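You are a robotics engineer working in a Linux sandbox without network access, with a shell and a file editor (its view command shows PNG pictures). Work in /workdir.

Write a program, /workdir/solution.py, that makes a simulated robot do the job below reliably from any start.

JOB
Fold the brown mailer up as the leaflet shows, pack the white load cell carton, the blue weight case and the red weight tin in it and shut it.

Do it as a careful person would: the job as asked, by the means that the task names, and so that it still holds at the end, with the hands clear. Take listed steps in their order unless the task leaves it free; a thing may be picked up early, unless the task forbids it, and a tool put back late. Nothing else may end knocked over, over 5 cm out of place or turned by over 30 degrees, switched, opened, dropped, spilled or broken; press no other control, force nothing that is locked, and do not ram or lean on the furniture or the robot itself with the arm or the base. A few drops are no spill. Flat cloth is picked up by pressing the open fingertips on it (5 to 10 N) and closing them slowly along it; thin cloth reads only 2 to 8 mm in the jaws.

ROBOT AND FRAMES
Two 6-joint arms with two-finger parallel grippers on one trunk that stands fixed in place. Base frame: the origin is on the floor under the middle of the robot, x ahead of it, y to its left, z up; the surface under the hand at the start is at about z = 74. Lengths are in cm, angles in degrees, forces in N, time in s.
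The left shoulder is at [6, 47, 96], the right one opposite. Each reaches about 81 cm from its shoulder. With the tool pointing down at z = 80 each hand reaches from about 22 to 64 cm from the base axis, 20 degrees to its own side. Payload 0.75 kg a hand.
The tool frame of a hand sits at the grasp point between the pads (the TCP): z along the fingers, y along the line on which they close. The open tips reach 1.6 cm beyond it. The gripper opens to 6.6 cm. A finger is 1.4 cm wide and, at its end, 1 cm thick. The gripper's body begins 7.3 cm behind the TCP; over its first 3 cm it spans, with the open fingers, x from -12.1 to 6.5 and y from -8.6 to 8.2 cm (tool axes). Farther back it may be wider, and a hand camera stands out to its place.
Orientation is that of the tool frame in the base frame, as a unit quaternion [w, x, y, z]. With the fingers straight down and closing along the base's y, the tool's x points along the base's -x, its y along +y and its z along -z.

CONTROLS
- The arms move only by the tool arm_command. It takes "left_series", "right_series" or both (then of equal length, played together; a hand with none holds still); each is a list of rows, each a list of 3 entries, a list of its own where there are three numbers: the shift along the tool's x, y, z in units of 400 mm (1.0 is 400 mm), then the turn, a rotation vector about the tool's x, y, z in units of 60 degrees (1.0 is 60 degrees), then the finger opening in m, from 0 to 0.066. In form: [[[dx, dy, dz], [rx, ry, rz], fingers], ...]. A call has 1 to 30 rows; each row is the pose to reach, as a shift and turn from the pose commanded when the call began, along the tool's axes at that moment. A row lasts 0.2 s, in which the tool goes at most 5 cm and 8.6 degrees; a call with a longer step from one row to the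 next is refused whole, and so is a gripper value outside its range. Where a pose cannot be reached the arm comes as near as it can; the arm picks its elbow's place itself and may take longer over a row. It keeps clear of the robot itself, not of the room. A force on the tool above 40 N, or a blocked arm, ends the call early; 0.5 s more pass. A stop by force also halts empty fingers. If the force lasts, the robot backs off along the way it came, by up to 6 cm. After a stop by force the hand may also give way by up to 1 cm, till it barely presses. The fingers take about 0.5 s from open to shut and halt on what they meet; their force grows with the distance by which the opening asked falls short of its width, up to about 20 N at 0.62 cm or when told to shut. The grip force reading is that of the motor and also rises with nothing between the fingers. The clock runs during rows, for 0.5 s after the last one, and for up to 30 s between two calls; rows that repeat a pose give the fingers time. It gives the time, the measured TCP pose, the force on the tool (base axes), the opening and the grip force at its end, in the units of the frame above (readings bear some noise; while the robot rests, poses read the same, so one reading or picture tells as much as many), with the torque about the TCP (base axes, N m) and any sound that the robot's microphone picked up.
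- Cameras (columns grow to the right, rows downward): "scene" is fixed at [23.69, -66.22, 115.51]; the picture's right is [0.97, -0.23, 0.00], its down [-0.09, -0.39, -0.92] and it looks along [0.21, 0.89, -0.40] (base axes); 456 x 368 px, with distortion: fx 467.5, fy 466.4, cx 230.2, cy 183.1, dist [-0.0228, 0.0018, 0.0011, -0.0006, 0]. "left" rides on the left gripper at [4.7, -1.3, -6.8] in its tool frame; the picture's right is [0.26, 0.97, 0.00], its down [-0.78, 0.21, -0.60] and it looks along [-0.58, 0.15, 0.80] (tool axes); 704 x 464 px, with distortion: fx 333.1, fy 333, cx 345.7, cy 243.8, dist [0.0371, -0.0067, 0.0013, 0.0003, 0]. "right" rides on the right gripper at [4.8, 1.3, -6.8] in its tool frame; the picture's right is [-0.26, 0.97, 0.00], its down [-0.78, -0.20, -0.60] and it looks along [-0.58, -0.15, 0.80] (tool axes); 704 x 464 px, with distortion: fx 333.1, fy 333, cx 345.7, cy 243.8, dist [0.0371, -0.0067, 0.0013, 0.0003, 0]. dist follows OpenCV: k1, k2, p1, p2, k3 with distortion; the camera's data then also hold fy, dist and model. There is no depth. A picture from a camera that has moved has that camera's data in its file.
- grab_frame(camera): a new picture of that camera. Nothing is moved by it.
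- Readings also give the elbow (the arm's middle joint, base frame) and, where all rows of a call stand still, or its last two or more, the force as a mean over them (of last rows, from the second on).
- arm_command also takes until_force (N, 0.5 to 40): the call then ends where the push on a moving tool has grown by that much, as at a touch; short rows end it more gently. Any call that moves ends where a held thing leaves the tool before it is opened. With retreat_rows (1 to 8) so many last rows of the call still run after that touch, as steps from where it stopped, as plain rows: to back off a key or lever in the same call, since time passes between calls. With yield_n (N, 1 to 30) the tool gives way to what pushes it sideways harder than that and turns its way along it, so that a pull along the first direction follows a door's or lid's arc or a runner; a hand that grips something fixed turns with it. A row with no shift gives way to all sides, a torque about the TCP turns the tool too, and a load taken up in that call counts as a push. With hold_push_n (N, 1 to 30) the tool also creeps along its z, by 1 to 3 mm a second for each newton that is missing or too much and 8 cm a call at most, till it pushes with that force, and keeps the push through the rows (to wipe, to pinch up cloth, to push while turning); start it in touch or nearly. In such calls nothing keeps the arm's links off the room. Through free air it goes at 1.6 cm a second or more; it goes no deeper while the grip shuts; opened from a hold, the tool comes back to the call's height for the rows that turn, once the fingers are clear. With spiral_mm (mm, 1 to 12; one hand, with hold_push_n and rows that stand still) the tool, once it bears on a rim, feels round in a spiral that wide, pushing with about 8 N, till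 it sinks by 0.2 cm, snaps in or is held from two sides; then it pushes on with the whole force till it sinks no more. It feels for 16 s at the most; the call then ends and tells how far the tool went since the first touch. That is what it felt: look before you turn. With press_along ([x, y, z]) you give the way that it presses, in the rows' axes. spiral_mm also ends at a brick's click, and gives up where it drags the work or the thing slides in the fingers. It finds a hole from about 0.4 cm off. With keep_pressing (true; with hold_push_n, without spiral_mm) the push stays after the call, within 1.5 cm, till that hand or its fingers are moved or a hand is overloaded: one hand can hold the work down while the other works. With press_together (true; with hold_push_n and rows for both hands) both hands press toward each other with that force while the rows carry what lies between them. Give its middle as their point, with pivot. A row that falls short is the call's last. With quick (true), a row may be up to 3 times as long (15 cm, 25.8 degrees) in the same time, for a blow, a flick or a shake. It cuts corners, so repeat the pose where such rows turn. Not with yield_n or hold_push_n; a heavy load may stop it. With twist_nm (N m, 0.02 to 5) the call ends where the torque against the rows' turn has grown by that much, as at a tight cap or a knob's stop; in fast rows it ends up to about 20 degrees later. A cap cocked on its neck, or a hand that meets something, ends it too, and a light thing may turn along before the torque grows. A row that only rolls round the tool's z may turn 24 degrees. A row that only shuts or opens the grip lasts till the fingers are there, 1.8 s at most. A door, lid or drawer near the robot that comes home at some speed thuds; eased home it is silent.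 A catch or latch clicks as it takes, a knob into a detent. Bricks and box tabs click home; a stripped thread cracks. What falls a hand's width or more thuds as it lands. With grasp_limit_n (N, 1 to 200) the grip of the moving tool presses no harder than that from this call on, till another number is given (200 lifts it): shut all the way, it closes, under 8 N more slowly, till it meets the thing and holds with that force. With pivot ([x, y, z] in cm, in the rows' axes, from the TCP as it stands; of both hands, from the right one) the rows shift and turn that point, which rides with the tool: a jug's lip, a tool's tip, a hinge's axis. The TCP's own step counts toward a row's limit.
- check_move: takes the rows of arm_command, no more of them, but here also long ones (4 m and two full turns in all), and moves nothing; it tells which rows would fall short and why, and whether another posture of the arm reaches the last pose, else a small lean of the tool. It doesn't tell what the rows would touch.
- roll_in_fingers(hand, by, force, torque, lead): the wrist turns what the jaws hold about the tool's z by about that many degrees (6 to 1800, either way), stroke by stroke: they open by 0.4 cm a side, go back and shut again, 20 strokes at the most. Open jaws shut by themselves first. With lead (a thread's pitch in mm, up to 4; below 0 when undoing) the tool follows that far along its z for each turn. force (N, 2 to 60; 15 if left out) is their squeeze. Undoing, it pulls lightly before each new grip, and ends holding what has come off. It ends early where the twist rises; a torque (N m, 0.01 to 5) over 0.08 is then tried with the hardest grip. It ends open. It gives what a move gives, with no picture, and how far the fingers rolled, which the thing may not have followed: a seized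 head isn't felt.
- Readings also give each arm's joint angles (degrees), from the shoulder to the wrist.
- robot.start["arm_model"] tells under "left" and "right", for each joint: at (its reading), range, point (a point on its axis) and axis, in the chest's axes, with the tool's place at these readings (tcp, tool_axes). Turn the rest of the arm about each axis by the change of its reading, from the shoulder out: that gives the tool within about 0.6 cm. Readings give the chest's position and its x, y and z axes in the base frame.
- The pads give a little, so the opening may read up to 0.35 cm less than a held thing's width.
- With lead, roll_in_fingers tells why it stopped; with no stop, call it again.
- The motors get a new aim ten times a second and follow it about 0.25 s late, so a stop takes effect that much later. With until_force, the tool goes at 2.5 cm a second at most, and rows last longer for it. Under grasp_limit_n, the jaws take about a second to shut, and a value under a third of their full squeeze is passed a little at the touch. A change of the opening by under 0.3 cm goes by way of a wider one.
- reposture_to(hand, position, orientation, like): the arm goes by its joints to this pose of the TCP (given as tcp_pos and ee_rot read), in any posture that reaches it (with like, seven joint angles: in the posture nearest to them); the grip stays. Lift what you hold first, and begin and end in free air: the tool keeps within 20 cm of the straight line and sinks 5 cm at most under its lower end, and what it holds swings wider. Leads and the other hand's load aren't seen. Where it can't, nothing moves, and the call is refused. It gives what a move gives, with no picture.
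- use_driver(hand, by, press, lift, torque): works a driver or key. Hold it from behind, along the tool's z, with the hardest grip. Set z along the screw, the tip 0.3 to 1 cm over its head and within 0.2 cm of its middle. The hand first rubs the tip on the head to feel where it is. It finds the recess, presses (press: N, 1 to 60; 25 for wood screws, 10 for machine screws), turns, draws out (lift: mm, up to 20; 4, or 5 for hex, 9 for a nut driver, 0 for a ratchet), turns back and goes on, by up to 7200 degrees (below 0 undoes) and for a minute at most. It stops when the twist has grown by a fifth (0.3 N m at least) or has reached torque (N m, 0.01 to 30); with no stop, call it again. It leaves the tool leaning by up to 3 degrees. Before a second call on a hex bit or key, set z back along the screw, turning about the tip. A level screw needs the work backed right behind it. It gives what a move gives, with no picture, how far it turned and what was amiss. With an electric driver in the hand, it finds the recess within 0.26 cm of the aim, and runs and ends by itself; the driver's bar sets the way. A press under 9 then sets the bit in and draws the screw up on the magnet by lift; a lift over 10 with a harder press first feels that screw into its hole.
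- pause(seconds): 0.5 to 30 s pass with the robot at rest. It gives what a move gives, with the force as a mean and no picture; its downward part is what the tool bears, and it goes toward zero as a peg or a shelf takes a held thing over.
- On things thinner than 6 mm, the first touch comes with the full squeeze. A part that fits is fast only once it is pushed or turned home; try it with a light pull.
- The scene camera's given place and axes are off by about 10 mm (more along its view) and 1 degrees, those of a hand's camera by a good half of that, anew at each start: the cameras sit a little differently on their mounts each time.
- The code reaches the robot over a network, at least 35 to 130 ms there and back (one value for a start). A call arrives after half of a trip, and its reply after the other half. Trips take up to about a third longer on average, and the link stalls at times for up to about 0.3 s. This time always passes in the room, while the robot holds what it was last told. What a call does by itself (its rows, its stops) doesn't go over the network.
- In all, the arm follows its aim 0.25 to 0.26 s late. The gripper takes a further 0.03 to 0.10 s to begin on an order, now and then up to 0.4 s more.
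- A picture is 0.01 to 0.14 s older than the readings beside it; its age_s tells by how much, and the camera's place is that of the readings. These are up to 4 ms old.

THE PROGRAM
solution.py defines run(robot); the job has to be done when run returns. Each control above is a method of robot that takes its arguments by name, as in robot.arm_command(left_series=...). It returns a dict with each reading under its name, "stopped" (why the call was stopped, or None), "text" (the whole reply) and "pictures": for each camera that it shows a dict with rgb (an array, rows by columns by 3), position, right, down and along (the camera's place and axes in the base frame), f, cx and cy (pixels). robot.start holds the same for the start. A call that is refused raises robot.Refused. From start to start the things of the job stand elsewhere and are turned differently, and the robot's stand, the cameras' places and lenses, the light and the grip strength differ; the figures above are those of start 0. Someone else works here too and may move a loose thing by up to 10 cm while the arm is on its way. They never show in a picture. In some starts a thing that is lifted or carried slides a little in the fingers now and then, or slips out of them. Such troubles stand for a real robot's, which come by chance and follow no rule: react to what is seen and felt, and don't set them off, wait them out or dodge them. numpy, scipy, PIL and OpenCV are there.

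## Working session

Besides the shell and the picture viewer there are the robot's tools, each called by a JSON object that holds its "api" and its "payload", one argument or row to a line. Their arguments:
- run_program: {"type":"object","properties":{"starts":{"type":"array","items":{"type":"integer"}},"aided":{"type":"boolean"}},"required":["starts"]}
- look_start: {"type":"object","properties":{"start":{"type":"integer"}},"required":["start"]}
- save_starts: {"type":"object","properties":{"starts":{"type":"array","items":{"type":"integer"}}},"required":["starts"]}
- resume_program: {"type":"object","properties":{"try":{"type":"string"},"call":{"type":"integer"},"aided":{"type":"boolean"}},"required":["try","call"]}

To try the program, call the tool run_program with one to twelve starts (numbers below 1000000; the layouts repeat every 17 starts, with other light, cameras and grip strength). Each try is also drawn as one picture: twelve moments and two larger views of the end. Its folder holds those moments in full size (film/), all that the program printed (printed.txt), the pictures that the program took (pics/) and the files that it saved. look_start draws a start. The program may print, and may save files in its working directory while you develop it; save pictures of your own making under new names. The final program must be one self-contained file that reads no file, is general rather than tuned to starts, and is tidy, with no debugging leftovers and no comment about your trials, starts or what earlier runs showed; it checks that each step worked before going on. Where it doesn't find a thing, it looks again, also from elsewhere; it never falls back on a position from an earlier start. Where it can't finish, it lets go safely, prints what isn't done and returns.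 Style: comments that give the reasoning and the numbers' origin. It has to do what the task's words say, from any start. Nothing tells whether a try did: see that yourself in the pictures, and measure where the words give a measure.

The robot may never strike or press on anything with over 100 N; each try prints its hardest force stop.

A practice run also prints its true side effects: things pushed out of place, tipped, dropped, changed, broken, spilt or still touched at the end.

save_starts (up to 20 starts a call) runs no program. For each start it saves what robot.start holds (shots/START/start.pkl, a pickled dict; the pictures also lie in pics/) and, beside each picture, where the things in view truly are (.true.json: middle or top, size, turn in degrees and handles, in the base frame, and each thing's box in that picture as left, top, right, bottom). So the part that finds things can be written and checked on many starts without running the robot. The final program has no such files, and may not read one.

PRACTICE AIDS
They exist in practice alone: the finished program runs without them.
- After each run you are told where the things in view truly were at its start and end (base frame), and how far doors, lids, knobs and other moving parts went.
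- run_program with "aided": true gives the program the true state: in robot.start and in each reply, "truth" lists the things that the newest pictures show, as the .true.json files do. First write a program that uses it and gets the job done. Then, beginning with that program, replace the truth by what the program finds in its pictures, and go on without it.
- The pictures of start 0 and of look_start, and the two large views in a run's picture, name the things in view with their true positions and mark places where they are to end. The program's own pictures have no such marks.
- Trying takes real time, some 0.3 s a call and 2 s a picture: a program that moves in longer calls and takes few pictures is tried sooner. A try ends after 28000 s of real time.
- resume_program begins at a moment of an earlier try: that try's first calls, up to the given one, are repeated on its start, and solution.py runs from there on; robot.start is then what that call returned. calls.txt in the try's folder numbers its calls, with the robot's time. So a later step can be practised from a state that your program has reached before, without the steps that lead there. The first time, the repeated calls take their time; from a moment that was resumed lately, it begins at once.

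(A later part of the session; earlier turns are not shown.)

```bash
cd /workdir; cat src/80_fold.py
```

```text
# ---------------------------------------------------------------------------------------------- folding the box

# Creased card springs back to two thirds of (peak angle - 10.5) if the peak is held for 20 s. So walls and ears
# are bent to about 150 degrees to stand at 85. Each push needs the other hand to hold the card, in line with it.
DWELL = 20
WING_GRIP = pose((18, 9.6, CARD / 2), turn(EZ * -10) @ tool(0, 90, 90))
# For each push: the holding hand, its spot on the card, its orientation (out of the other's way) and force.
HOLDS = {'left wing': ('right', (13.2, -5.5), tool(50, 35, -130), 12),
         'back': ('right', (-3.5, -5), tool(90, 25, -165), 15),
         'front': ('right', (2, -10), tool(68, 33, -78), 15),
         'left': ('right', (-0.8, -4.5), tool(170, 18, -95), 15),
         'right': ('left', (0, 4), tool(90, 22, 92), 13)}
EAR_PUSHES = {'left back ear': tool(-170, 38, 115), 'left front ear': tool(-198, 30, 90),
              'right back ear': tool(140, 33, -115), 'right front ear': tool(170, 30, -90)}


def sideways(hand, angle):
    """The direction that leads out to the hand's side of the mailer and rises by the angle."""
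    return vec(0, SIDE[hand] * cos_sin(angle)[0], cos_sin(angle)[1])


def side_root(hand):
    return PANELS[f'{hand} outer'].hinge


def straddle(hand, height, lean, grip, push, wall=90):
    """A row with the outer fingertip that high on the side wall, which stands at the given angle; the hand
    leans outward and bears down with push. The finished wall is 0.95 thick."""
    corner = side_root(hand) + sideways(hand, wall) * (height - CARD / 2) + sideways(hand, wall - 90) * CARD / 2
    return Row(pose(corner - sideways(hand, -lean) * max(grip, 0.95) / 2, tool(0, lean, 90 * SIDE[hand])), grip, -push * EZ)


class Folder(Carrier):
    """Slides the blank into place and folds its walls. Poses and loads here are in the mailer's frame."""

    def work(self, hand, rows):
        """Play rows while the holding hand bears the reaction; where that hand gives way, the mailer has too."""
        M = self.mailer.pose
        loads = [np.zeros(6) if row.load is None else np.resize(np.r_[row.load, 0, 0, 0], 6) for row in rows]
        loads = [(load.reshape(2, 3) @ M[:3, :3].T).ravel() for load in loads]
        series = {hand: [Row(M @ row.pose, row.grip, load) for row, load in zip(rows, loads)]}
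        held = self.held
        if held:
            series[held.hand] = [Row(held.pose, 0, -held.force * EZ - load[:3] * vec(1, 1, 0)) for load in loads]
        finished = self.play(series)
        if held:
            self.held = held._replace(tip=self.tip(held.hand)[:3, 3])
            self.mailer.place = self.mailer.place + (self.held.tip - held.tip) * vec(1, 1, 0)
        return finished

    def tow(self, place):
        """One stroke of sliding the blank under pressed fingertips: one hand shifts it, two also turn it.

        The card creeps under the fingers and follows some 88 % of their way.
        """
        centre, goal = (apply(flat_pose(*p), BLANK_CENTRE) for p in (self.mailer.place, place))
        way, swing = (goal - centre) / 0.88, np.clip(wrap(place[2] - self.mailer.place[2]) / 0.88, -45, 45)
        if np.linalg.norm(way) > 4 or abs(swing) < 2.5:
            swing, spots = 0, {'left' if centre[1] > 0 else 'right': centre}
        else:
            spots = {hand: min(self.inner_points(), key=lambda p: np.linalg.norm(
                p - centre - turn(EZ * -swing / 2) @ vec(0, 11.5 * SIDE[hand], 0))) for hand in HANDS}
        self.stand_by(*(set(HANDS) - set(spots)))
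        landed = {}
        for hand, spot in spots.items():
            R = tool(0, 10 if len(spots) == 2 else 0, 130 * SIDE[hand])
            T = pose((*spot[:2], TABLE + CARD + support(R, EZ)), R)
            self.fly(hand, shift(0, 0, 4) @ T, 0)
            landed[hand] = self.touch(hand, T, 7)
        series, count = {}, math.ceil((np.linalg.norm(way) + abs(swing) / 5) / 0.6)
        for hand, T in landed.items():
            path = [T[:3, 3] + way * s + (turn(EZ * swing * s) - np.eye(3)) @ (T[:3, 3] - centre) for s in steps(0, 1, count)]
            drags = unit(np.diff([T[:3, 3], *path], axis=0)) * 2.5  # the table's friction
            series[hand] = [Row(pose(p, T[:3, :3]), 0, drag - 7 * EZ) for p, drag in zip(path, drags)]
            series[hand] += [series[hand][-1]._replace(load=-7 * EZ)] * 2
        self.play(series)
        self.play({hand: self.line(hand, [shift(0, 0, 1) @ self.aim(hand)], pace=0.3)
                   + [Row(shift(0, 0, 4) @ self.aim(hand), 0)] for hand in landed})
        heading = self.mailer.place[2] + swing * 0.88
        self.mailer.place = np.r_[(centre + way * 0.88 - turn(EZ * heading) @ BLANK_CENTRE)[:2], heading]

    def inner_points(self):
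        """Points of the blank that have card all round them for 2 cm."""
        card = self.mailer.points()
        ring = np.c_[BEARINGS[::3] * 2.6, np.zeros(12)]
        return card[cKDTree(card).query(card[:, None] + ring)[0].max(1) < 0.65]

    def catch_edge(self, hand, T, outward):
        """Slide a fingertip along the table up to the card's edge, and press it there so that friction can lift it."""
        def at(out, up=0.0):
            return self.mailer.pose @ shift(*(outward * out + EZ * up)) @ T

        self.fly(hand, at(0.7, 4), 0)
        level = self.touch(hand, at(0.7), 2)[2, 3] - at(0.7)[2, 3]
        n, before = self.mailer.pose[:3, :3] @ outward, -0.7
        for force in (3, 4.5, 6, 7.5):  # the table's friction may stop the finger short
            self.move(hand, at(-0.1, level), pace=0.4, rest=2, load=-force * n - 2 * EZ)
            depth = (at(0)[:3, 3] - self.tip(hand)[:3, 3]) @ n
            if depth > 0.1 or (depth > -0.3 and depth - before < 0.08):
                break
            before = depth
        self.play({hand: [Row(at(-0.1, level + 0.12 * s), 0, -(force + (3 - force) * s) * n - 2 * (1 - s) * EZ)
                          for s in np.linspace(0, 1, 10)]})

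    def swing(self, hand, stance, hinge, axis, angles, width):
        """Bend a crease through the angles. stance(angle) gives the hand's pose, the point pushed and a preload.

        The arms are soft, so the crease's resistance (0.025 N cm a degree and cm, less than half of that once
        it yields at 10.5 degrees) is allowed for, and more is added while the finger lags.
        """
        def row(angle):
            T, point, preload = stance(angle)
            tangent = np.cross(axis, point - hinge)
            moment = 0.025 * width * max(0, min(angle, 10.5 + 0.445 * (angle - 10.5)))
            force = unit(tangent) * np.clip(moment / np.linalg.norm(tangent) + extra, -2, 14) + preload
            return Row(T, 0, np.r_[force, np.cross(point - T[:3, 3], force)])

        extra = 0
        for start, end in zip(angles, angles[1:]):
            count = math.ceil(max(2, abs(end - start) / 4, gap(stance(start)[0], stance(end)[0])[0] / 0.8))
            self.work(hand, [row(angle) for angle in steps(start, end, count)])
            T, point, _ = stance(end)
            reached = apply(inv(self.mailer.pose) @ self.tip(hand) @ inv(T), point)
            extra += 1.5 * (point - reached) @ unit(np.cross(axis, point - hinge))

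    def lift_flap(self, hand, name, spot, bearing, length, width, yaw, peak):
        """Raise a flat flap by friction on its edge, slip the finger under it, and bend it over to the peak angle."""
        outward, hinge = vec(*cos_sin(bearing), 0), vec(*spot, CARD / 2)

        def way(angle):
            return outward * cos_sin(angle)[0] + EZ * cos_sin(angle)[1]

        def stance(angle):
            lean = np.interp(angle, (15, 60, 150), (0, 25, 35))
            depth = np.interp(angle, (0, 30, 45, 65, 85), (0, 0.1, 0.3, 0.9, 1.3))
            on_edge = angle + lean < 90  # first the finger's side meets the edge, then its end meets the flap's face
            point = hinge + way(angle - 90) * CARD / 2 + way(angle) * (length - depth * (not on_edge))
            corner = point - way(90 - lean) * depth * on_edge
            return (pose(corner + way(-lean) * 0.9, tool(yaw, lean, bearing)), point,
                    -way(angle) * np.interp(angle, (45, 70), (3, 0)))

        start = self.mailer.angles[name] - 12
        if start < 15:
            start = 1.5
            self.catch_edge(hand, stance(0)[0], outward)
        else:
            self.fly(hand, self.mailer.pose @ shift(*(outward * 2.5 + EZ)) @ stance(start)[0], 0)
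            self.move(hand, self.mailer.pose @ stance(start)[0], pace=0.8)
        self.swing(hand, stance, hinge, np.cross(outward, EZ), [*np.arange(start, peak - 4, 10), peak, peak], width)
        if peak > 100:
            self.wait(DWELL)
        self.work(hand, [Row(stance(angle)[0], 0) for angle in np.arange(peak - 5, 0.55 * peak - 12, -5)])
        self.move(hand, shift(*(self.mailer.pose[:3, :3] @ outward * 2 + 6 * EZ)) @ self.aim(hand))

    def lift_wing(self):
        """The lid's left wing is raised first, as a handle: the back wall has no free edge of its own."""
        self.hold(*HOLDS['left wing'])
        self.outcomes = [{'left wing': 45}, {'left wing': 5}]
        self.lift_flap('left', 'left wing', (18.1, 7.7), 90, 4.85, 10, 0, 98)

    def raise_back(self):
        """Pinch the wing and carry it so that the back wall bends over while the lid folds away behind it."""
        wing = self.mailer.angles['left wing']
        course = np.array([(0, 0, max(wing, 48)), (20, 0, 35), (40, 0, 20), (60, 0, 10), (100, -5, 0), (115, -17, 0),
                           (130, -40, 0), (155, -80, 0), (165, -92, 0)])  # back wall, lid and wing; the hand stays above the walls

        def grip_at(back, lid, wing):
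            return frames({'back': back, 'lid': lid, 'left wing': wing})['left wing'] @ WING_GRIP

        def stance(back):
            lid, wing = (np.interp(back, course[:, 0], column) for column in course.T[1:])
            return grip_at(back, lid, wing), apply(frames({'back': back})['back'], (11.42, 5, CARD / 2)), np.zeros(3)

        self.hold(*HOLDS['back'], 'left wing')
        start, wing = max(0, self.mailer.angles['back']), self.mailer.angles['left wing']
        # Over the table the hand cannot lie flatter than a wing at 48 degrees; it is lowered to meet a flatter one.
        steep = max(wing, 48 - start)
        T = self.mailer.pose @ grip_at(start, self.mailer.angles['lid'], steep)
        face = self.mailer.frames({'left wing': steep})['left wing'][:3, 2]
        under = shift(*face * math.radians(wing - steep) * 4.8) @ T
        self.fly('left', under @ shift(0, 0, -5), 2.4)
        self.move('left', under @ shift(0, 0, -3.5), rest=1, free=True)
        self.move('left', under @ shift(0, 0, -2), T, pace=0.7, rest=1)
        self.jaws('left', 0)
        if self.width('left') < 0.08:
            raise Snag('the fingers missed the wing')
        self.outcomes = [{'back': 86, 'lid': -48, 'left wing': 8, 'left back ear': -25, 'right back ear': -25},
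                         {'back': 20, 'lid': 0, 'left wing': 30}]
        self.swing('left', stance, PANELS['back'].hinge, PANELS['back'].axis, [*np.arange(start, 161, 10), 165, 165], 17)
        self.wait(DWELL)
        self.move('left', *[self.mailer.pose @ grip_at(*angles) for angles in steps(course[-1], (86, -48, 8), 4)], pace=0.7)
        self.release('right')
        self.move('left', flat_pose(*FOLD + (0.3, 0, 0)) @ grip_at(86, -48, 8), pace=0.7, rest=1)
        self.mailer.place = FOLD.copy()
        self.jaws('left', 3)
        self.move('left', self.aim('left') @ shift(0, 0, -6), pace=1)

    def raise_front(self):
        self.hold(*HOLDS['front'])
        self.outcomes = [{'front': 85, 'left front ear': 0, 'right front ear': 0}, {'front': 5}]
        self.lift_flap('left', 'front', (-5.65, -6), 180, 5.7, 17, -90, 152)

    def fold_ear(self, name):
        """Push the ear round with a fingertip, low down so that its wall is not bent along."""
        hand, wall, _ = name.split()
        self.hold(*HOLDS[hand])
        F, R = frames(self.mailer.angles)[wall], EAR_PUSHES[name]
        hinge = apply(F, PANELS[name].hinge + EX * (5.65 + 1.6) * (1 if wall == 'back' else -1))
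        axis = F[:3, :3] @ PANELS[name].axis

        def stance(angle):
            spoke = turn(axis * angle) @ EY * SIDE[hand]
            face = np.cross(spoke, axis)
            return pose(hinge + 3.7 * spoke + face * (support(R, face) + CARD / 2), R), hinge + 3.7 * spoke, np.zeros(3)

        start = self.mailer.angles[name] - 15
        T = self.mailer.pose @ stance(start)[0]
        self.fly(hand, shift(0, 4 * SIDE[hand], 2) @ T if start < 15 else shift(0, 0, 6) @ T, 0)
        self.move(hand, T, pace=1.5, free=True)
        self.outcomes = [{name: 87}, {name: 10}]
        self.swing(hand, stance, hinge, axis, [start, *np.arange(start + 30, 140, 20), 148, 148], 5.3)
        self.wait(DWELL)
        self.work(hand, [Row(stance(angle)[0], 0) for angle in range(142, 75, -6)])
        self.move(hand, shift(0, 2 * SIDE[hand], 8) @ self.aim(hand), pace=1.5)

    def pinch_wall(self, hand, R=tool(), x=0.0):
        """Grip the finished double wall on the hand's own side."""
        T = self.mailer.at((x, 8.5 * SIDE[hand], 2.5), R)
        self.fly(hand, shift(0, 0, 6) @ T, 3)
        self.move(hand, T, pace=1.2, rest=1)
        self.jaws(hand, 0)
        if not 0.5 < self.width(hand) < 1.6:  # two layers and their gap measure 0.95
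            raise Snag('the fingers missed the wall')
        return T

    def hold_for_side(self, hand):
        if hand == 'right':
            self.hold(*HOLDS['right'])
        elif not (self.held and self.width(self.held.hand) > 0.5):
            self.release(*HANDS)
            self.stand_by('left')
            self.held = Hold('right', self.pinch_wall('right'), 8, self.tip('right')[:3, 3])
            self.confirm()

    def raise_side(self, hand, start):
        """Lift the side flap by its edge, raise the outer wall, and push the inner wall over it till it lies level.

        The course is counted by the inner wall's total turn: flat at 0, upright at 90, level over the floor at 180.
        """
        s = SIDE[hand]

        def resistance(angle):
            return 7.5 * min(1, angle / 12) * (1 + angle / 300)  # N cm for these 11 cm creases

        def stance(total):
            raised = np.interp(total, (50, 141), (0, 91))  # the outer wall; the two creases above it share the rest
            rolled = (total - raised) * 0.53
            hinge = side_root(hand) + 5.83 * sideways(hand, raised) + 0.65 * sideways(hand, raised + rolled)
            along, face = sideways(hand, total), sideways(hand, total - 90)
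            lean = max(np.interp(total, (8, 35, 70, 120, 170), (0, 40, 40, 20, 15)), 0.7 * (91 - raised) * (total > 120))
            depth, on_edge = np.interp(total, (0, 20, 30, 50), (0, 0.1, 0.3, 2.8)), total + lean < 90
            point = hinge + face * CARD / 2 + along * (5.48 - depth * (not on_edge))
            # The touch passes from the inner finger's back over its 0.9 cm wide end to the edge of its pad.
            across = sideways(hand, -lean)
            corner = point - sideways(hand, 90 - lean) * depth * on_edge + across * np.interp(total + lean, (160, 200), (0.9, 0))
            grip = np.interp(total, (105, 165), (0, 4.6))
            push = resistance(total - raised - rolled) / ((point - hinge) @ along)
            levers = s * np.cross(point - side_root(hand), [-face, along])[:, 0]
            rub = np.clip((1.2 * resistance(raised) - push * levers[0]) / max(levers[1], 1), 0, push) * (total > 60)
            force = along * (rub - np.interp(total, (35, 55), (3, 0))) - face * push
            return pose(corner + across * grip / 2, tool(0, lean, 90 * s)), grip, force, point

        def row(total):
            T, grip, force, point = stance(total)
            return Row(T, grip, np.r_[force + extra, np.cross(point - T[:3, 3], force + extra)])

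        if start > 30:  # its edge is already off the table
            start = 50
            self.fly(hand, self.mailer.pose @ shift(0, 5 * s, 1) @ stance(50)[0], 0)
            self.move(hand, self.mailer.pose @ stance(50)[0], pace=0.8)
        else:
            start = 1.5
            self.catch_edge(hand, stance(0)[0], sideways(hand, 0))
        self.expect_side(hand)
        extra = np.zeros(3)
        for end in range(int(start) // 10 * 10 + 10, 191, 10):
            self.work(hand, [row(total) for total in steps(start, end, 5 if end < 55 else 3)])
            lag = stance(end)[0][:3, 3] - (inv(self.mailer.pose) @ self.tip(hand))[:3, 3]
            start, extra = end, np.clip(extra + lag * vec(1, end > 55, 0), -3, 3)

    def stroke(self, hand, *stations):
        """Go with the jaws astride a side wall through stations as straddle() takes them."""
        for station in stations:
            goal = straddle(hand, *station)
            for _ in range(3):  # the robot ends a call when card slips between the pads, as it is meant to here
                A, grip = inv(self.mailer.pose) @ self.aim(hand), self.arm[hand].grip
                if self.work(hand, [Row(blend(A, goal.pose, s), grip + (goal.grip - grip) * s, goal.load)
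                                    for s in steps(0, 1, 4)]):
                    break
            if self.tip(hand)[2, 3] - self.aim(hand)[2, 3] > 1.5:
                raise Snag(f'the {hand} wall does not roll in')

    def expect_side(self, hand):
        """A side wall ends locked, sprung back after a roll, or still flat."""
        names = [f'{hand} {part}' for part in ('outer', 'top', 'inner')]
        self.outcomes = [dict(zip(names, angles)) for angles in ((90, 83, 97), (52, 52, 55), (5, 5, 5))]

    def roll_side(self, hand):
        """Raise a side wall, roll its inner half down between the jaws, and lock the tabs in the floor."""
        self.hold_for_side(hand)
        if self.mailer.angles[f'{hand} outer'] > 20:
            self.look(f'{hand} outer')
        outer, top, inner = (self.mailer.angles[f'{hand} {part}'] for part in ('outer', 'top', 'inner'))
        self.heard = ''
        if outer + top + inner < 125:
            self.raise_side(hand, outer + top + inner)
        else:  # it has sprung back: the outer finger alone stands it up, or the inner wall would catch the ears
            T = self.mailer.pose @ straddle(hand, 4.7, 45, 6.4, 0, outer - 12).pose
            self.fly(hand, T @ shift(0, 0, -5), 6.4)
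            self.move(hand, T, pace=1, free=True)
            self.expect_side(hand)
            self.stroke(hand, *[(4.7, 45, 6, 0, wall) for wall in steps(outer - 12, 68, 2)], (4.8, 38, 5, 0, 80),
                        (4.9, 30, 4, 0, 90))
        self.latch(hand)

    def latch(self, hand):
        """Push the inner wall down and shut the jaws low on the two walls, which scrapes the tabs over the floor to
        their slots; bearing down any earlier would jam them. Then bear down, and ease the grip so that the pads
        slide and drag the tabs in."""
        self.stroke(hand, (4.3, 15, 3.7, 4, 88))
        self.stand_by(OTHER[hand])  # the jaws guide the box now, and lower down the two hands' rails would meet
        self.stroke(hand, (3.6, 12, 3.6, 4, 90), (2.5, 6, 3.5, 3, 91), (1.5, 0, 3.2, 1), (1.4, 0, 2.3, 0),
                    (1.6, 0, 1.3, 0), (1.6, 0, 0.3, 0))
        for station in ((1.6, 0, 0.3, 10), (1.6, 0, 0.3, 20), (1.4, 0, 0.8, 20)):
            if self.heard.count('click') < 2 and self.width(hand) < 1.4:
                self.stroke(hand, station)
        self.stroke(hand, (1.4, 0, 1.3, 2))
        self.jaws(hand, 6.6)  # wide, or a wall that springs back would lift the box with the hand
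        self.move(hand, shift(0, SIDE[hand], 8) @ self.aim(hand), pace=1.2)

    def press_ridge(self, hand):
        """Tabs that only stand over their slots go home when the wall's top is pressed."""
        def at(height):
            return self.mailer.at((0, 8.4 * SIDE[hand], height), tool(0, 8, 90 * SIDE[hand]))

        self.fly(hand, at(9), 0)
        self.move(hand, at(6.6), pace=0.5)
        for force in (10, 16):
            self.move(hand, at(6.1), load=-force * EZ, rest=3)
        self.rise(hand, 4)

    def drag(self, place):
        """Move the box by one of its finished walls."""
        hand = 'right' if self.mailer.place[1] < 9 else 'left'
        self.release(*HANDS)
        self.stand_by(OTHER[hand])
        grip = inv(self.mailer.pose) @ self.pinch_wall(hand, tool(0, 10, 180), -1)
        self.move(hand, flat_pose(*place) @ grip, pace=0.8, rest=1)
        self.mailer.place = place.copy()
        self.jaws(hand, 2.5)
        self.rise(hand, 7)
```

```bash
cd /workdir; cat src/85_lid.py src/90_job.py; cat dev/hooks.py dev/off.py
```

```text
# ---------------------------------------------------------------------------------------------- the lid

WINGS = ('left wing', 'right wing')


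def astride(F, outward, along, grip, roll, tilt, inset, flip):
    """Jaws across a crease of the lid, whose point F is: one finger on the lid, inset from it, one on the flap.

    The closing line is rolled that far from the lid's plane, and the hand tilted along the crease.
    """
    (c, s), (c_tilt, s_tilt) = cos_sin(roll), cos_sin(tilt)
    jaw, back = outward * c + EZ * s, outward * s - EZ * c
    y, z = jaw * flip, -(back * c_tilt + along * s_tilt)
    return F @ pose(-outward * inset - EZ * CARD / 2 + jaw * grip / 2 + back * 0.7 * s_tilt, np.c_[np.cross(y, z), y, z])


def squeeze(angle, reach, roll, slack):
    """The inset and the opening with which rolled jaws hold a flap at that angle, reach cm from its crease."""
    (c, s), (c_roll, s_roll) = cos_sin(angle), cos_sin(roll)
    depth = reach * s + (1 - c) * CARD / 2 + slack
    return depth * c_roll / s_roll - reach * c - s * CARD / 2, depth / s_roll


def wing_grips(hand, skews):
    """Pinches of a wing with the fingers in its plane, askew towards the lid's free end."""
    s = SIDE[hand]
    return [pose((17.6, s * 10.5, CARD / 2), turn(EZ * -s * skew) @ tool(0, 90, 90 * s)) for skew in skews]


class Closer(Folder):
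    """Creases the lid's flaps and shuts it. The empty-handed box slides at 1 N, so nothing here pushes it one way."""

    def crease(self, hand, name, grips, course, place=None):
        """Pinch a flap, carry it through the course of (its angle, the lid's, seconds there), and then to a place."""
        def changes(key):
            return {name: key[0], 'lid': key[1]}

        def stance(key, grip):
            return self.mailer.frames(changes(key))[name] @ grip

        self.stand_by(OTHER[hand])
        course = [(max(-8, self.mailer.angles[name]), self.mailer.angles['lid'], 0), *course]
        keys = [course[0], *(key for a, b in zip(course, course[1:]) for key in steps(a, b, 6))]
        grip = self.roomiest(hand, grips, [(lambda grip, key=key: stance(key, grip), 1, changes(key)) for key in keys])
        T = stance(course[0], grip)
        self.fly(hand, T @ shift(0, 0, -4), 4.5)
        self.move(hand, T @ shift(0, 0, -1), pace=1.2, free=True)
        self.move(hand, T, rest=1)
        self.jaws(hand, 0)
        if self.width(hand) < 0.08:
            raise Snag(f'the fingers missed the {name} flap')
        self.outcomes = [{name: 70, 'lid': course[-1][1] - 2}, changes(course[0])]
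        for a, b in zip(course, course[1:]):
            if not self.move(hand, *[stance(key, grip) for key in steps(a, b, 11)], pace=1, rest=1):
                raise Snag(f'the {name} flap slipped out of the fingers')
            if b[2]:
                self.wait(b[2])
        if place is not None:
            self.move(hand, flat_pose(*place) @ inv(self.mailer.pose) @ self.aim(hand), pace=0.5, rest=1)
            self.mailer.place = place.copy()
        self.jaws(hand, 3)
        self.move(hand, self.aim(hand) @ shift(0, 0, -5), pace=1.2)

    # The flaps are left at about 70 degrees: they then spring against the walls, and that holds the lid shut.
    def crease_tuck(self):
        grips = [pose((25.8, -5.2, CARD / 2), turn(EZ * skew) @ tool(180, 90, -90)) for skew in (10, 15, 20, 30)]
        self.crease('right', 'tuck', grips, [(50, -48, 0), (120, -40, DWELL), (74, -44, 0)])

    def crease_wing(self, hand):
        lid = self.mailer.angles['lid']
        self.crease(hand, hand + ' wing', wing_grips(hand, (5, 9, 12, 15, 19, 23)),
                    [(50, lid, 0), (120, lid + 4, DWELL), (72, lid + 4, 0)])

    def raise_lid(self):
        """Stand the lid up by its left wing, which also serves to move the box to where it is shut."""
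        course = [(70, 26, DWELL)] * int(self.mailer.angles['lid'] < -5) + [(70, max(8, self.mailer.angles['lid']), 0)]
        self.crease('left', 'left wing', wing_grips('left', (36, 40, 45, 52)), course, SHUT)

    def follow(self, rows_of, course, count=8):
        """Play, for each hand, the rows that its function makes of the keys along the course."""
        for a, b in zip(course, course[1:]):
            for _ in range(2):
                if self.play({hand: [row(*key) for key in steps(a, b, count)] for hand, row in rows_of.items()}):
                    break
                a = b

    def best_variant(self, hand, row, variants, course):
        keys = [course[0], *(key for a, b in zip(course, course[1:]) for key in steps(a, b, 2))]
        variant = self.roomiest(hand, variants, [(lambda variant, key=key: row(*key, variant).pose, 4, {'lid': key[0]})
                                                 for key in keys])
        return lambda *key: row(*key, variant)

    def lower_wings(self):
        """Each hand squeezes a wing under the lid, and both swing the lid down till the walls hold the wings."""
        def rows(hand):
            def row(lid, inset, grip, roll, slack, force, variant):
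                s = SIDE[hand]
                F = self.mailer.frames({'lid': lid})['lid'] @ shift(19, s * 7.7, CARD / 2 - slack)
                tilt = np.interp(lid, (0, 65), (abs(variant), 15))
                return Row(astride(F, EY * s, EX, grip, roll, tilt, inset, np.sign(variant)), grip, -force * s * F[:3, 1])
            return self.best_variant(hand, row, (35, -35, 45, -45, 55, -55), course)

        def key(wing, lid, slack, force):
            return lid, *squeeze(wing, 3.3, 62, slack), 62, slack, force

        start, inset = self.mailer.angles['lid'], squeeze(118, 3.3, 62, 0)[0]
        loose = key(min(self.mailer.angles[name] for name in WINGS) - 7, start, 0.5, 0)
        course = [np.subtract(loose, (0, 2.5, 0, 0, 0, 0)), loose, key(80, start, 0.4, 1.5), key(100, start, 0.2, 1.5),
                  *[key(118, max(start, lid), 0, 1.5) for lid in (start + 2, 25, 45, 66)], (66, inset, 4.3, 28, 0, 0)]
        self.stand_by(*HANDS)
        rows_of = {}
        for hand in HANDS:
            rows_of[hand] = rows(hand)
            self.fly(hand, *rows_of[hand](*course[0])[:2])
        self.outcomes = [{'lid': 46, **dict.fromkeys(WINGS, 87)}, {'lid': 20, **dict.fromkeys(WINGS, 72)}]
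        self.follow(rows_of, course)
        self.move('right', shift(0, -8, 6) @ self.aim('right'))
        # Held down for a while, the lid's crease sets far enough for the wings to stay between the walls.
        down = [(lid, inset, 4.3, roll, 0, 0) for lid, roll in ((66, 28), (70, 8), (80, 3), (52, 3), (40, 3))]
        self.follow({'left': rows_of['left']}, down[:3], 10)
        self.wait(30)
        self.follow({'left': rows_of['left']}, down[2:], 10)
        self.move('left', shift(0, 3, 4) @ self.aim('left'))

    def shut(self):
        """The left hand backs the box up; the right squeezes the tuck flap under the lid and steers it in."""
        def row(lid, inset, grip, roll, slack, force, press, variant):
            F = self.mailer.frames({'lid': lid})['lid'] @ shift(22.35, -1.5, CARD / 2 - slack)
            return Row(astride(F, EX, -EY, grip, roll, abs(variant), inset, np.sign(variant)), grip,
                       -force * F[:3, 0] - press * EZ)

        def key(tuck, lid, slack, force):
            return lid, *squeeze(tuck, 3, 55, slack), 55, slack, force, 0

        self.stand_by('right')
        wall = turn(EY * (90 - self.mailer.angles['back']))
        T = self.mailer.at(vec(5.8, -1.2, 0) + wall @ vec(0.64, 0, 3.2), wall @ turn(EX * -33) @ tool(0, 24, 0))
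        self.fly('left', shift(2, 0, 3) @ T, 6)
        self.move('left', shift(0.6, 0, 0) @ T, pace=1, free=True)
        self.move('left', T, pace=0.3, rest=1)
        start, inset = self.mailer.angles['lid'], squeeze(108, 3, 55, 0)[0]
        loose = key(self.mailer.angles['tuck'] - 11, start, 0.6, 0)
        high = np.clip(start, 48, 58)  # up to here the flap swings in over the front wall
        course = [np.subtract(loose, (0, 2.5, 0, 0, 0, 0, 0)), loose, key(80, max(start, 48), 0.4, 2.5),
                  key(100, high, 0.2, 2.5), key(112, high + 2, 0, 2.5), key(110, 62, 0, 2.5), key(108, 74, 0, 2.5),
                  (78, inset, 4.3, 25, 0, 0, 1), (86, inset, 4.3, -5, 0, 0, 2), (94, inset, 4.3, -8, 0, 0, 6)]
        right = self.best_variant('right', row, (17, 10, 24, -17, -10, -24), course)
        self.fly('right', *right(*course[0])[:2])
        self.outcomes = [{'lid': 95, 'tuck': 83}, {'lid': 70, 'tuck': 72}, {'lid': 46, 'tuck': 72}]
        self.follow({'right': right}, course)
        self.wait(DWELL)
        self.rise('right', 6, 0.5)
        self.move('left', shift(2, 0, 4) @ self.aim('left'))

    def press_lid(self):
        """Press the lid home with a fingertip. Returns whether it lay level between the walls then."""
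        hand = 'left' if self.mailer.place[1] > 0 else 'right'
        R = tool(0, 8, 110 * SIDE[hand])
        T = self.mailer.at((-3.3, 0, 5.8 + support(R, EZ)), R)
        self.stand_by(OTHER[hand])
        self.fly(hand, shift(0, 0, 4.5) @ T, 0)
        self.outcomes = [{'lid': 95}, {'lid': 70}]
        self.move(hand, shift(0, 0, 0.5) @ T, pace=0.6)
        self.move(hand, T, pace=0.2, rest=3, load=-7 * EZ)
        level = self.tip(hand)[2, 3] < T[2, 3] + 0.4
        self.wait(DWELL)
        self.rise(hand, 5, 0.5)
        return level


# ---------------------------------------------------------------------------------------------- the job

class Job(Closer):
    """The steps in the leaflet's order, each tried until the pictures show that it worked."""

    def pursue(self, aim, done, action, check, tries=4):
        """Act and check until done() holds; after a snag the hands draw back first."""
        for _ in range(tries):
            if done():
                return
            for part in (action, check):
                try:
                    part()
                except Snag as snag:
                    print(f'While trying to {aim}: {snag}.')
                    self.draw_back()
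        if not done():
            raise GiveUp(f'could not {aim}')

    def fold(self, aim, limits, action, *also):
        """Pursue a step that is done when the creases have been seen at these angles at least."""
        self.pursue(aim, lambda: self.outcomes == [{}] and all(self.mailer.angles[name] >= least for name, least in limits.items()),
                    lambda: self.outcomes == [{}] and action(), lambda: self.look(*also))

    def draw_back(self):
        """Let go of the card and leave it the way the fingers point, which is the way they came."""
        for hand in sorted(HANDS, key=lambda hand: bool(self.held) and self.held.hand == hand):
            for _ in range(3):
                try:
                    if self.space(hand).clearance(self.arm[hand].q)[0] < 2:
                        self.jaws(hand, self.width(hand) + 1.2 * (self.width(hand) > 0.08))
                        self.move(hand, shift(0, 0, 3) @ self.aim(hand) @ shift(0, 0, -4), pace=1)
                except Snag:
                    self.arm[hand].bias *= 0
        self.held = None

    def give_up(self):
        self.draw_back()
        for hand in HANDS:
            try:
                self.stand_by(hand)
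            except Snag:
                self.draw_back()

    def lies_at(self, place, distance, angle):
        return np.linalg.norm(self.mailer.place[:2] - place[:2]) < distance and abs(wrap(self.mailer.place[2] - place[2])) < angle

    def swept(self):
        """Points of the table that the blank and the fingers will pass over."""
        now, swing = self.mailer.place, wrap(-self.mailer.place[2])
        pivot = apply(flat_pose(*WORK), BLANK_CENTRE)
        turning = [np.r_[(pivot - turn(EZ * heading) @ BLANK_CENTRE)[:2], heading] for heading in now[2] + np.linspace(0, swing, 14)]
        rim = np.vstack([PANEL_POINTS[name] for name in PANELS])[::3]
        standing = rim[rim[:, 0] < 11.5]  # the lid is in the air by the time the blank is at FOLD
        fingers = cover(np.array([(-2.5, -23), (2.5, -23), (2.5, 23), (-2.5, 23)]), [0])
        return np.vstack([apply(flat_pose(*place), rim) for place in [now, *steps(now, turning[0], 12), *turning]]
                         + [apply(flat_pose(*place), standing) for place in steps(WORK, FOLD, 3)]
                         + [apply(flat_pose(*FOLD), fingers), apply(flat_pose(*PACK), rim[abs(rim).max(1) < 12])])

    def make_room(self):
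        """Move the items that are in the blank's way, or will be out of reach once the lid stands in the air."""
        def aside(item):
            return (item.place is not None and barred.query(item.points()[:, :2])[0].min() > 1
                    and (item in moved or self.packing_room(item, item.pose()[None])[0] > 0.3))

        def park(item):
            self.park(item, swept)
            moved.append(item)

        swept, moved = self.swept(), []
        barred = cKDTree(swept[:, :2])
        for item in self.items:
            self.pursue(f'find the {item.name}', lambda: item.place is not None, lambda: None, lambda: self.find(item), 2)
        self.stand_by(*HANDS)
        for item in self.items:
            self.pursue(f'move the {item.name} aside', lambda: aside(item),
                        lambda: item.place is not None and park(item), lambda: self.find(item), 5)

    def place_blank(self):
        self.pursue('slide the blank into place', lambda: self.lies_at(WORK, 1, 3.5), lambda: self.tow(WORK), self.look, 12)

    def back_wall(self):
        def action():
            if self.mailer.angles['back'] < 25:
                self.place_blank()
                self.fold('lift the wing', {'left wing': 28}, self.lift_wing, 'left wing')
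            self.raise_back()
        self.fold('raise the back wall', {'back': 72}, action, 'back', 'lid')

    def front_wall(self):
        self.fold('raise the front wall', {'front': 72}, self.raise_front, 'front')

    def ears(self):
        for name in EAR_PUSHES:
            self.fold(f'fold in the {name}', {name: 65}, lambda: self.fold_ear(name))

    def sides(self):
        for hand in ('right', 'left'):
            self.fold(f'lock the {hand} wall', {f'{hand} outer': 75, f'{hand} inner': 70}, lambda: self.roll_side(hand))
            self.mailer.angles.update(LOCKED_WALL[hand])
            if self.heard.count('click') < 2:
                self.press_ridge(hand)
            self.slack.update(dict.fromkeys(LOCKED_WALL[hand], 0.5))

    def place_box(self):
        self.pursue('move the box', lambda: self.lies_at(PACK, 1.2, 5), lambda: self.drag(PACK), lambda: self.look('lid'))

    def pack_all(self):
        for item in self.items:
            def check():
                self.find(item)
                self.look()
            self.pursue(f'pack the {item.name}', lambda: self.packed(item),
                        lambda: item.place is not None and self.pack(item), check, 7)

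    def lid_flaps(self):
        self.place_box()
        self.look('lid', 'tuck')
        self.fold('crease the tuck flap', {'tuck': 60}, self.crease_tuck, 'tuck', 'lid', 'right wing')
        self.fold('crease the right wing', {'right wing': 60}, lambda: self.crease_wing('right'), 'lid', *WINGS)
        self.fold('crease the left wing', {'left wing': 60}, lambda: self.crease_wing('left'), 'lid', 'left wing')

    def wings(self):
        self.pursue('stand the lid up', lambda: self.mailer.angles['lid'] > -12 and self.lies_at(SHUT, 1.5, 5),
                    self.raise_lid, lambda: self.look('lid', *WINGS))
        self.fold('get the wings into the box', {'lid': 36}, self.lower_wings, 'lid', 'tuck')

    def close(self):
        """The last degrees of the lid hide between the walls, so they are felt; that it stays down is seen."""
        def action():
            felt[:] = [self.press_lid() if self.mailer.angles['lid'] > 78 else self.shut()]

        felt = [False]
        self.pursue('shut the lid', lambda: felt[0] and self.outcomes == [{}] and self.mailer.angles['lid'] > 84,
                    lambda: self.outcomes == [{}] and action(), lambda: self.look('lid'), 7)
        self.stand_by(*HANDS)

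    def begin(self):
        self.pursue('find the flat blank', lambda: len(self.sightings) > 7, self.survey, lambda: None, 3)

    def regauge(self):
        """Calibrate again on the blank where it now lies, since that is where the fine work is done."""
        before = len(self.sightings)
        self.pursue('calibrate the arms', lambda: len(self.sightings) > before + 3, lambda: self.gauge(4), lambda: None, 3)


def run(robot):
    job = Job(robot)
    stages = [('find the blank', job.begin), ('clear the table', job.make_room), ('place the blank', job.place_blank),
              ('calibrate', job.regauge), ('raise the back wall', job.back_wall), ('raise the front wall', job.front_wall),
              ('fold the ears in', job.ears), ('lock the side walls', job.sides), ('move the box', job.place_box),
              ('pack the three things', job.pack_all), ("crease the lid's flaps", job.lid_flaps),
              ('get the wings in', job.wings), ('shut the lid', job.close)]
    for k, (_, stage) in enumerate(stages):
        try:
            stage()
        except (GiveUp, Snag) as reason:
            job.give_up()
            print(f'Stopped: {reason}. Not done: {", ".join(name for name, _ in stages[k:])}.')
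            return
    print('The mailer is folded, packed and shut.')

# ======================= DEV HOOKS
import pickle,base64,time,traceback
np.set_printoptions(suppress=True,linewidth=170,precision=2)
CAL={'left':([0.48,-0.1,-0.64-0.25,-1.23,2.44,-0.71],[-0.21,0.14,-0.29,0.53,-0.11,-0.08-0.2]),'right':([0.54,0.63,-0.71-0.12,-1.22,-1.33,1.99],[0.46,-0.11,-0.46,-0.54,0.17,0.27])}
NAMES={'front wall':'front','back wall':'back','lid':'lid','tuck flap':'tuck'}
for _s in HANDS: NAMES.update({_s+' '+a:_s+' '+b for a,b in(('front ear','front ear'),('back ear','back ear'),('outer wall','outer'),('wall top','top'),('inner wall','inner'),('lid wing','wing'))})
SHORT={k:(k if ' ' not in k else k[0].upper()+k.split(' ',1)[1].replace('front ','f').replace('back ','b')) for k in CREASES}
class Spy:
    def __init__(s,r,n=0): s.r=r; s.n=n; s.start=r.start; s.Refused=r.Refused; s.ang={}; s.things={}; s.place=None; s.tilt=0; s.seen=set(); s.upd(r.start); s.pics=0; s.pt=0
    def upd(s,r):
        s.seen=set()
        for t in r.get('truth') or []:
            s.things[t['name']]=t
            if t['name']=='brown mailer': s.place=vec(*t['centre'][:2],wrap(t['yaw']+90)); s.tilt=t['tilt']
            elif 'now' in t and t['name'][13:] in NAMES: s.ang[NAMES[t['name'][13:]]]=t['now']; s.seen.add(NAMES[t['name'][13:]])
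    def __getattr__(s,k):
        def f(**kw):
            s.n+=1; s.pics+=k=='grab_frame'; t=time.time(); r=getattr(s.r,k)(**kw); s.upd(r); s.pt+=(time.time()-t)*(k=='grab_frame')
            extra=[l for l in r['text'].split('\n') if l.startswith(('heard','stopped')) or 'out of reach' in l]
            if extra: print('   !!',s.n,[e.replace('stopped in ','').replace('the force on the tool passed its limit','FORCE').replace('the held thing left the tool','left')[:34] for e in extra])
            return r
        return f
def say(w,label,h,keys=''):
    r=w.reply; s=w.robot; M=w.mailer.pose
    print(f"{r['time_s']:4.0f} {label:8s}",h[0],(inv(M)@w.tip(h))[:3,3].round(1),'e',(M[:3,:3].T@(w.tip(h)-w.aim(h))[:3,3]).round(1),'F',np.round(r[h+'_force']).astype(int),'g',round(w.width(h),2),round(r[h+'_gripper_force']),'o',np.round(r[OTHER[h]+'_force']).astype(int),'dM',None if s.place is None else (s.place-w.mailer.place).round(1),s.tilt,' '.join(f"{SHORT[k]}{'=' if k in s.seen else '~'}{v:.0f}" for k,v in s.ang.items() if SHORT[k] in keys.split()))
def sync(w):
    w.robot.grab_frame(camera='scene'); w.mailer.place=w.robot.place.copy(); w.mailer.angles.update(w.robot.ang)
def ckpt(w,name):
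    d={k:v for k,v in w.__dict__.items() if k not in('robot','reply')}
    pickle.dump(dict(n=w.robot.n,ang=w.robot.ang,d=pickle.dumps(plain(d))),open(f'ck_{name}.pkl','wb')); print('CKPT',name,w.robot.n,'t',round(w.reply['time_s']),'pics',w.robot.pics,'cpu',round(time.process_time()))
def plain(o):
    if isinstance(o,dict): return {k:plain(v) for k,v in o.items()}
    if isinstance(o,list): return [plain(v) for v in o]
    if type(o).__name__ in('Sighting','Hold'): return ('#',type(o).__name__,tuple(o))
    if type(o).__name__ in('Arm','Mailer','Item','Table'): return ('@',type(o).__name__,plain(o.__dict__))
    return o
def unplain(o):
    if isinstance(o,dict): return {k:unplain(v) for k,v in o.items()}
    if isinstance(o,list): return [unplain(v) for v in o]
    if isinstance(o,tuple) and len(o)==3 and isinstance(o[0],str):
        if o[0]=='#': return globals()[o[1]](*o[2])
        if o[0]=='@': x=object.__new__(globals()[o[1]]); x.__dict__.update(unplain(o[2])); return x
    return o
def resume(cls,robot):
    if not STATES or robot.start['time_s']<1: return cls(Spy(robot))
    st=min((pickle.loads(base64.b64decode(x)) for x in STATES),key=lambda st:sum(abs(unplain(pickle.loads(st['d']))['arm'][h].q-Hands(robot).joints(h)).sum() for h in HANDS)); w=cls(Spy(robot,st['n'])); w.robot.ang={**st['ang'],**w.robot.ang}; w.__dict__.update(unplain(pickle.loads(st['d']))); upgrade(w); return w
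def upgrade(w):
    for i in w.items: i.packed_by=i.length if i.length<6 else i.width
def items_line(w):
    out=[]
    for it in w.items:
        t=w.robot.things.get(it.name)
        out.append(f"{it.colour} {None if it.place is None else np.round(it.place,1)}"+('' if t is None or it.place is None else f" err{np.round(it.place[:2]-t['centre'][:2],1)}"))
    return ' '.join(out)
_look,_recognise,_touch=Worker.look,recognise,Worker.touch
SHARES=[]; DOUBT=[]
def recognise(m,v,g,s):
    d,sh=_recognise(m,v,g,s); SHARES.append(round(sh,2)); DOUBT[:]=[d]; return d,sh
def look(w,*names):
    SHARES.clear(); moved=set(names)|{k for o in w.outcomes for k in o}; v=_look(w,*names); s=w.robot; m=w.mailer
    bad=[k for k in CREASES if k in moved or (k in s.seen and abs(s.ang[k]-m.angles[k])>6)]
    print(f"  {w.reply['time_s']:4.0f} #{s.n} look",''.join(x.hand[0] for x in v),[float(x) for x in SHARES],DOUBT[0][:3].round(1),m.place.round(1),'' if s.place is None else (m.place-s.place).round(1),' '.join(f"{SHORT[k]} {m.angles[k]:.0f}"+(f"({DOUBT[0][3+CREASES.index(k)]:.0f})" if k in names else '')+(f"/{s.ang[k]:.0f}" if k in s.seen else '') for k in bad)); return v
def touch(w,h,T,f):
    R=_touch(w,h,T,f); print(f"   touch {h[0]} rise {R[2,3]-T[2,3]:.2f} e",(w.tip(h)-R)[:3,3].round(1),'Fz',round(w.reply[h+'_force'][2])); return R
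Worker.look,Worker.touch=look,touch
def draw_table(w,name='map.png'):
    t=w.table; h=np.logical_and.accumulate(t.solid).sum(0); im=np.dstack([h*50,h*50+t.mat*60,h*50]).clip(0,255).astype(np.uint8); im=cv2.resize(im,None,fx=6,fy=6,interpolation=cv2.INTER_NEAREST)
    for P,c in [(w.mailer.points(),(60,140,220))]+[(i.points(),(0,0,255)) for i in w.items if i.place is not None]:
        for p in P: cv2.circle(im,(int((p[1]-t.LOW[1]+.5)*6),int((p[0]-t.LOW[0]+.5)*6)),1,c,-1)
    cv2.line(im,(0,int((t.edge-20)*6)),(2000,int((t.edge-20)*6)),(255,0,0)); cv2.imwrite(name,im[::-1,::-1])
STAGES='survey make_room place_blank regauge back_wall front_wall ears sides place_box pack_all lid_flaps wings close'.split()
_carry=Job.carry
def carry(w,item,hand,grip,target):
    print(f'   carry {item.colour} {hand} lean {grip.lean} skew {grip.skew} w {grip.width}',item.place.round(1),'->',target[:2,3].round(1),round(heading_of(target))); _carry(w,item,hand,grip,target)
Job.carry=carry
_find=Job.find
def find(w,item): _find(w,item); print('   found',items_line(w).split(item.colour)[1][:44])
Job.find=find
def stages(robot,first='survey',last='close',prep=None):
    w=resume(Job,robot); t=time.time()
    if prep: prep(w)
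    try:
        for name in STAGES[STAGES.index(first):STAGES.index(last)+1]:
            getattr(w,name)()
            if name=='survey': print('mailer',w.mailer.place.round(2),len(w.sightings),len(w.rests),'edge',w.table.edge,items_line(w)); draw_table(w)
            ckpt(w,name)
    except Exception: print(traceback.format_exc()[-900:])
    print('real',round(time.time()-t),'pic time',round(w.robot.pt)); return w

def trace(method,keys,shot='scene'):
    "print the state after every play() inside that method"
    f=getattr(Job,method)
    def g(w,*a,**k):
        def play(series,free=False):
            names=[x.name for x in traceback.extract_stack()]
            try: return Hands.play(w,series,free)
            finally:
                if 'fly' not in names and 'touch' not in names:
                    h=list(series)[0]; say(w,[n for n in names[:-1] if n not in('work','move','jaws','rise')][-1][:6],h,keys)
        def look(*n):
            v=Worker.look(w,*n); w.robot.grab_frame(camera=shot); return v
        w.play=play; w.look=look; w.robot.grab_frame(camera=shot)
        try: return f(w,*a,**k)
        finally: del w.play,w.look
    setattr(Job,method,g)
def load(path):
    st=pickle.load(open(path,'rb')); w=Dry(Fake()); w.__dict__.update(unplain(pickle.loads(st['d']))); upgrade(w); return w

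def quiet(f):
    "run(robot) with its prints in log.txt"
    def run(robot):
        import sys; out=sys.stdout; sys.stdout=open('log.txt','w',buffering=1)
        try: f(robot)
        except Exception: print(traceback.format_exc()[-700:])
        sys.stdout=out; print(open('log.txt').read()[-60:])
    return run

def whole(robot):
    "the real run() with checkpoints after each stage"
    w=Job(Spy(robot)); t=time.time()
    try:
        for name in STAGES:
            getattr(w,'begin' if name=='survey' else name)()
            if name=='survey': print('mailer',w.mailer.place.round(2),len(w.sightings),len(w.rests),'edge',w.table.edge,items_line(w)); draw_table(w)
            ckpt(w,name)
        print('ALL DONE')
    except GiveUp as e: print('GIVEUP',e); w.give_up()
    except Exception: print(traceback.format_exc()[-700:])
    print('real',round(time.time()-t))
import glob,pickle,time
exec(''.join(open(f).read() for f in sorted(glob.glob('/workdir/src/[0-9]*.py')))); STATES=[]; exec(open('/workdir/dev/hooks.py').read())
class Fake:
    Refused=ValueError
    def __init__(s): s.start=pickle.load(open('/workdir/shots/4/start.pkl','rb')); s.t=0; s.n=0
    def arm_command(s,**k):
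        s.n+=1; s.t+=.5+.2*max(len(v) for v in k.values()); return {**s.start,'text':'','stopped':None,'time_s':s.t}
    def pause(s,seconds): s.t+=seconds; return {**s.start,'time_s':s.t}
    def reposture_to(s,**k): return s.start
class Dry(Job):
    "kinematics only: everything works as planned"
    closed=0.3
    def joints(s,h): return s.arm[h].q
    def tip(s,h): return s.aim(h)
    def width(s,h): return s.arm[h].grip or s.closed
    def holds(s,h,g): return True
    def touch(s,h,T,f): return _touch(s,h,T,f)
    def pinch_wall(s,*a):
        s.closed=1; T=super().pinch_wall(*a); return T
    def release(s,*h): super().release(*h)
    def look(s,*n):
        s.mailer.angles.update(s.outcomes[0]); s.outcomes=[{}]
        s.best_view([OTHER[s.held.hand]] if s.held else HANDS,np.r_[1,1,3,[12 if k in n else 1 for k in CREASES]],np.r_[.2,.2,.8,np.full(16,4.)])
    def picture(s,h): return None
    def spot(s,i,v): return True
    def find(s,i): pass
    def fly(s,h,T,grip=None,*a,**k):
        g=s.arm[h].grip if grip is None else grip; c=s.space(h,g).clearance(s.arm[h].joints(T))[0]
        if c<1.0: print('     tight fly',h,round(c,1),traceback.extract_stack()[-2].name)
        return super().fly(h,T,grip,*a,**k)
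    def play(s,series,free=False):
        for h,rows in series.items():
            m=joint_margin(s.arm[h].joints(np.array([r.pose for r in rows]))).min()
            if m<2: print('     margin',h,round(m,1),[f.name for f in traceback.extract_stack()[-4:-1]])
        return super().play(series,free)
    def roomiest(s,hand,options,stages):
        room=np.min([s.space(hand,g,c).clearance(s.arm[hand].joints(np.array([p(o) for o in options])),('table','things')) for p,g,c in stages],0); print('     room',hand,room.round(1))
        return super().roomiest(hand,options,stages)
def offline(place,items=(),**ang):
    w=Dry(Fake()); w.mailer=Mailer(place); LONG={v:k for k,v in SHORT.items()}; w.mailer.angles.update({LONG[k]:v for k,v in ang.items()})
    w.lens=np.array([[333,0,345.7],[0,333,243.8],[0,0,1]]); w.size=(704,464); w.table.solid[:]=False; w.table.mat[2:]=True; w.table.solid[:2,7:34,:35]=True
    for it,p in zip(w.items,items): it.place=vec(*p)
    for h in HANDS: w.arm[h].q=solve(h,STAND_BY[h]); w.arm[h].command=STAND_BY[h]
    return w
BOX=dict(front=84,back=84,**{s+k:90 for s in 'LR' for k in('outer','top','inner','fear','bear')})
```

```bash
cd /workdir; ls runs/065_start20/pics | head -40; cat > /tmp/wb.py <<'E'
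import cv2,numpy as np,glob,sys
def stats(f):
    rgb=cv2.imread(f)[...,::-1]
    sm=cv2.GaussianBlur(rgb.astype(np.float32),(0,0),0.8)+4
    r,g,b=np.moveaxis(np.log(sm),-1,0); light,warm,green=sm[...,1],r-b,g-(r+b)/2
    sel=(green>0.09)&(light>50)
    H,we,ge=np.histogram2d(warm[sel],green[sel],bins=(np.arange(-.6,.6,.02),np.arange(0.09,.4,.02)))
    H=cv2.GaussianBlur(H,(0,0),1.2); i,j=np.unravel_index(H.argmax(),H.shape)
    old=(green>0.09)&(abs(warm)<0.2)&(light>50)
    return round(sel.mean(),2),round(we[i]+.01,2),round(ge[j]+.01,2),round(float(np.median(warm[sel])),2),round(float(np.median(green[sel])),2),round(old.mean(),2), round(float(np.median(light[sel])))
for f in sorted(glob.glob(sys.argv[1]))[:int(sys.argv[2])]: print(f[-30:],*stats(f))
E
python /tmp/wb.py 'runs/065_start20/pics/*_right.png' 14;  python /tmp/wb.py 'runs/065_start20/pics/*_left.png' 6
```

```text
000_left.json
000_left.png
000_right.json
000_right.png
000_scene.json
000_scene.png
006_left.json
006_left.png
008_left.json
008_left.png
012_right.json
012_right.png
015_right.json
015_right.png
017_right.json
017_right.png
022_left.json
022_left.png
026_left.json
026_left.png
029_left.json
029_left.png
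033_left.json
033_left.png
036_left.json
036_left.png
038_left.json
038_left.png
043_right.json
043_right.png
045_right.json
045_right.png
049_right.json
049_right.png
052_right.json
052_right.png
055_right.json
055_right.png
057_right.json
057_right.png
065_start20/pics/000_right.png 0.3 0.31 0.1 0.31 0.12 0.0 130
065_start20/pics/012_right.png 0.39 0.31 0.1 0.31 0.12 0.0 130
065_start20/pics/015_right.png 0.35 0.31 0.1 0.31 0.13 0.0 126
065_start20/pics/017_right.png 0.34 0.31 0.1 0.32 0.13 0.0 117
065_start20/pics/043_right.png 0.14 0.31 0.1 0.3 0.13 0.0 115
065_start20/pics/045_right.png 0.22 0.31 0.1 0.31 0.12 0.0 116
065_start20/pics/049_right.png 0.2 0.31 0.1 0.31 0.12 0.0 114
065_start20/pics/052_right.png 0.16 0.31 0.1 0.31 0.12 0.0 111
065_start20/pics/055_right.png 0.27 0.31 0.1 0.31 0.12 0.0 105
065_start20/pics/057_right.png 0.22 0.31 0.1 0.31 0.12 0.0 110
065_start20/pics/060_right.png 0.29 0.31 0.1 0.31 0.13 0.0 109
065_start20/pics/063_right.png 0.15 0.31 0.12 0.31 0.13 0.0 115
065_start20/pics/066_right.png 0.24 0.31 0.1 0.31 0.13 0.0 109
065_start20/pics/068_right.png 0.2 0.31 0.1 0.31 0.12 0.0 119
/065_start20/pics/000_left.png 0.3 0.09 0.16 0.09 0.15 0.29 131
/065_start20/pics/006_left.png 0.26 0.09 0.16 0.09 0.16 0.25 122
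/065_start20/pics/008_left.png 0.25 0.09 0.16 0.09 0.16 0.25 108
/065_start20/pics/022_left.png 0.3 0.11 0.16 0.1 0.16 0.29 112
/065_start20/pics/026_left.png 0.29 0.11 0.14 0.1 0.15 0.28 110
/065_start20/pics/029_left.png 0.2 0.11 0.14 0.11 0.14 0.2 117
```

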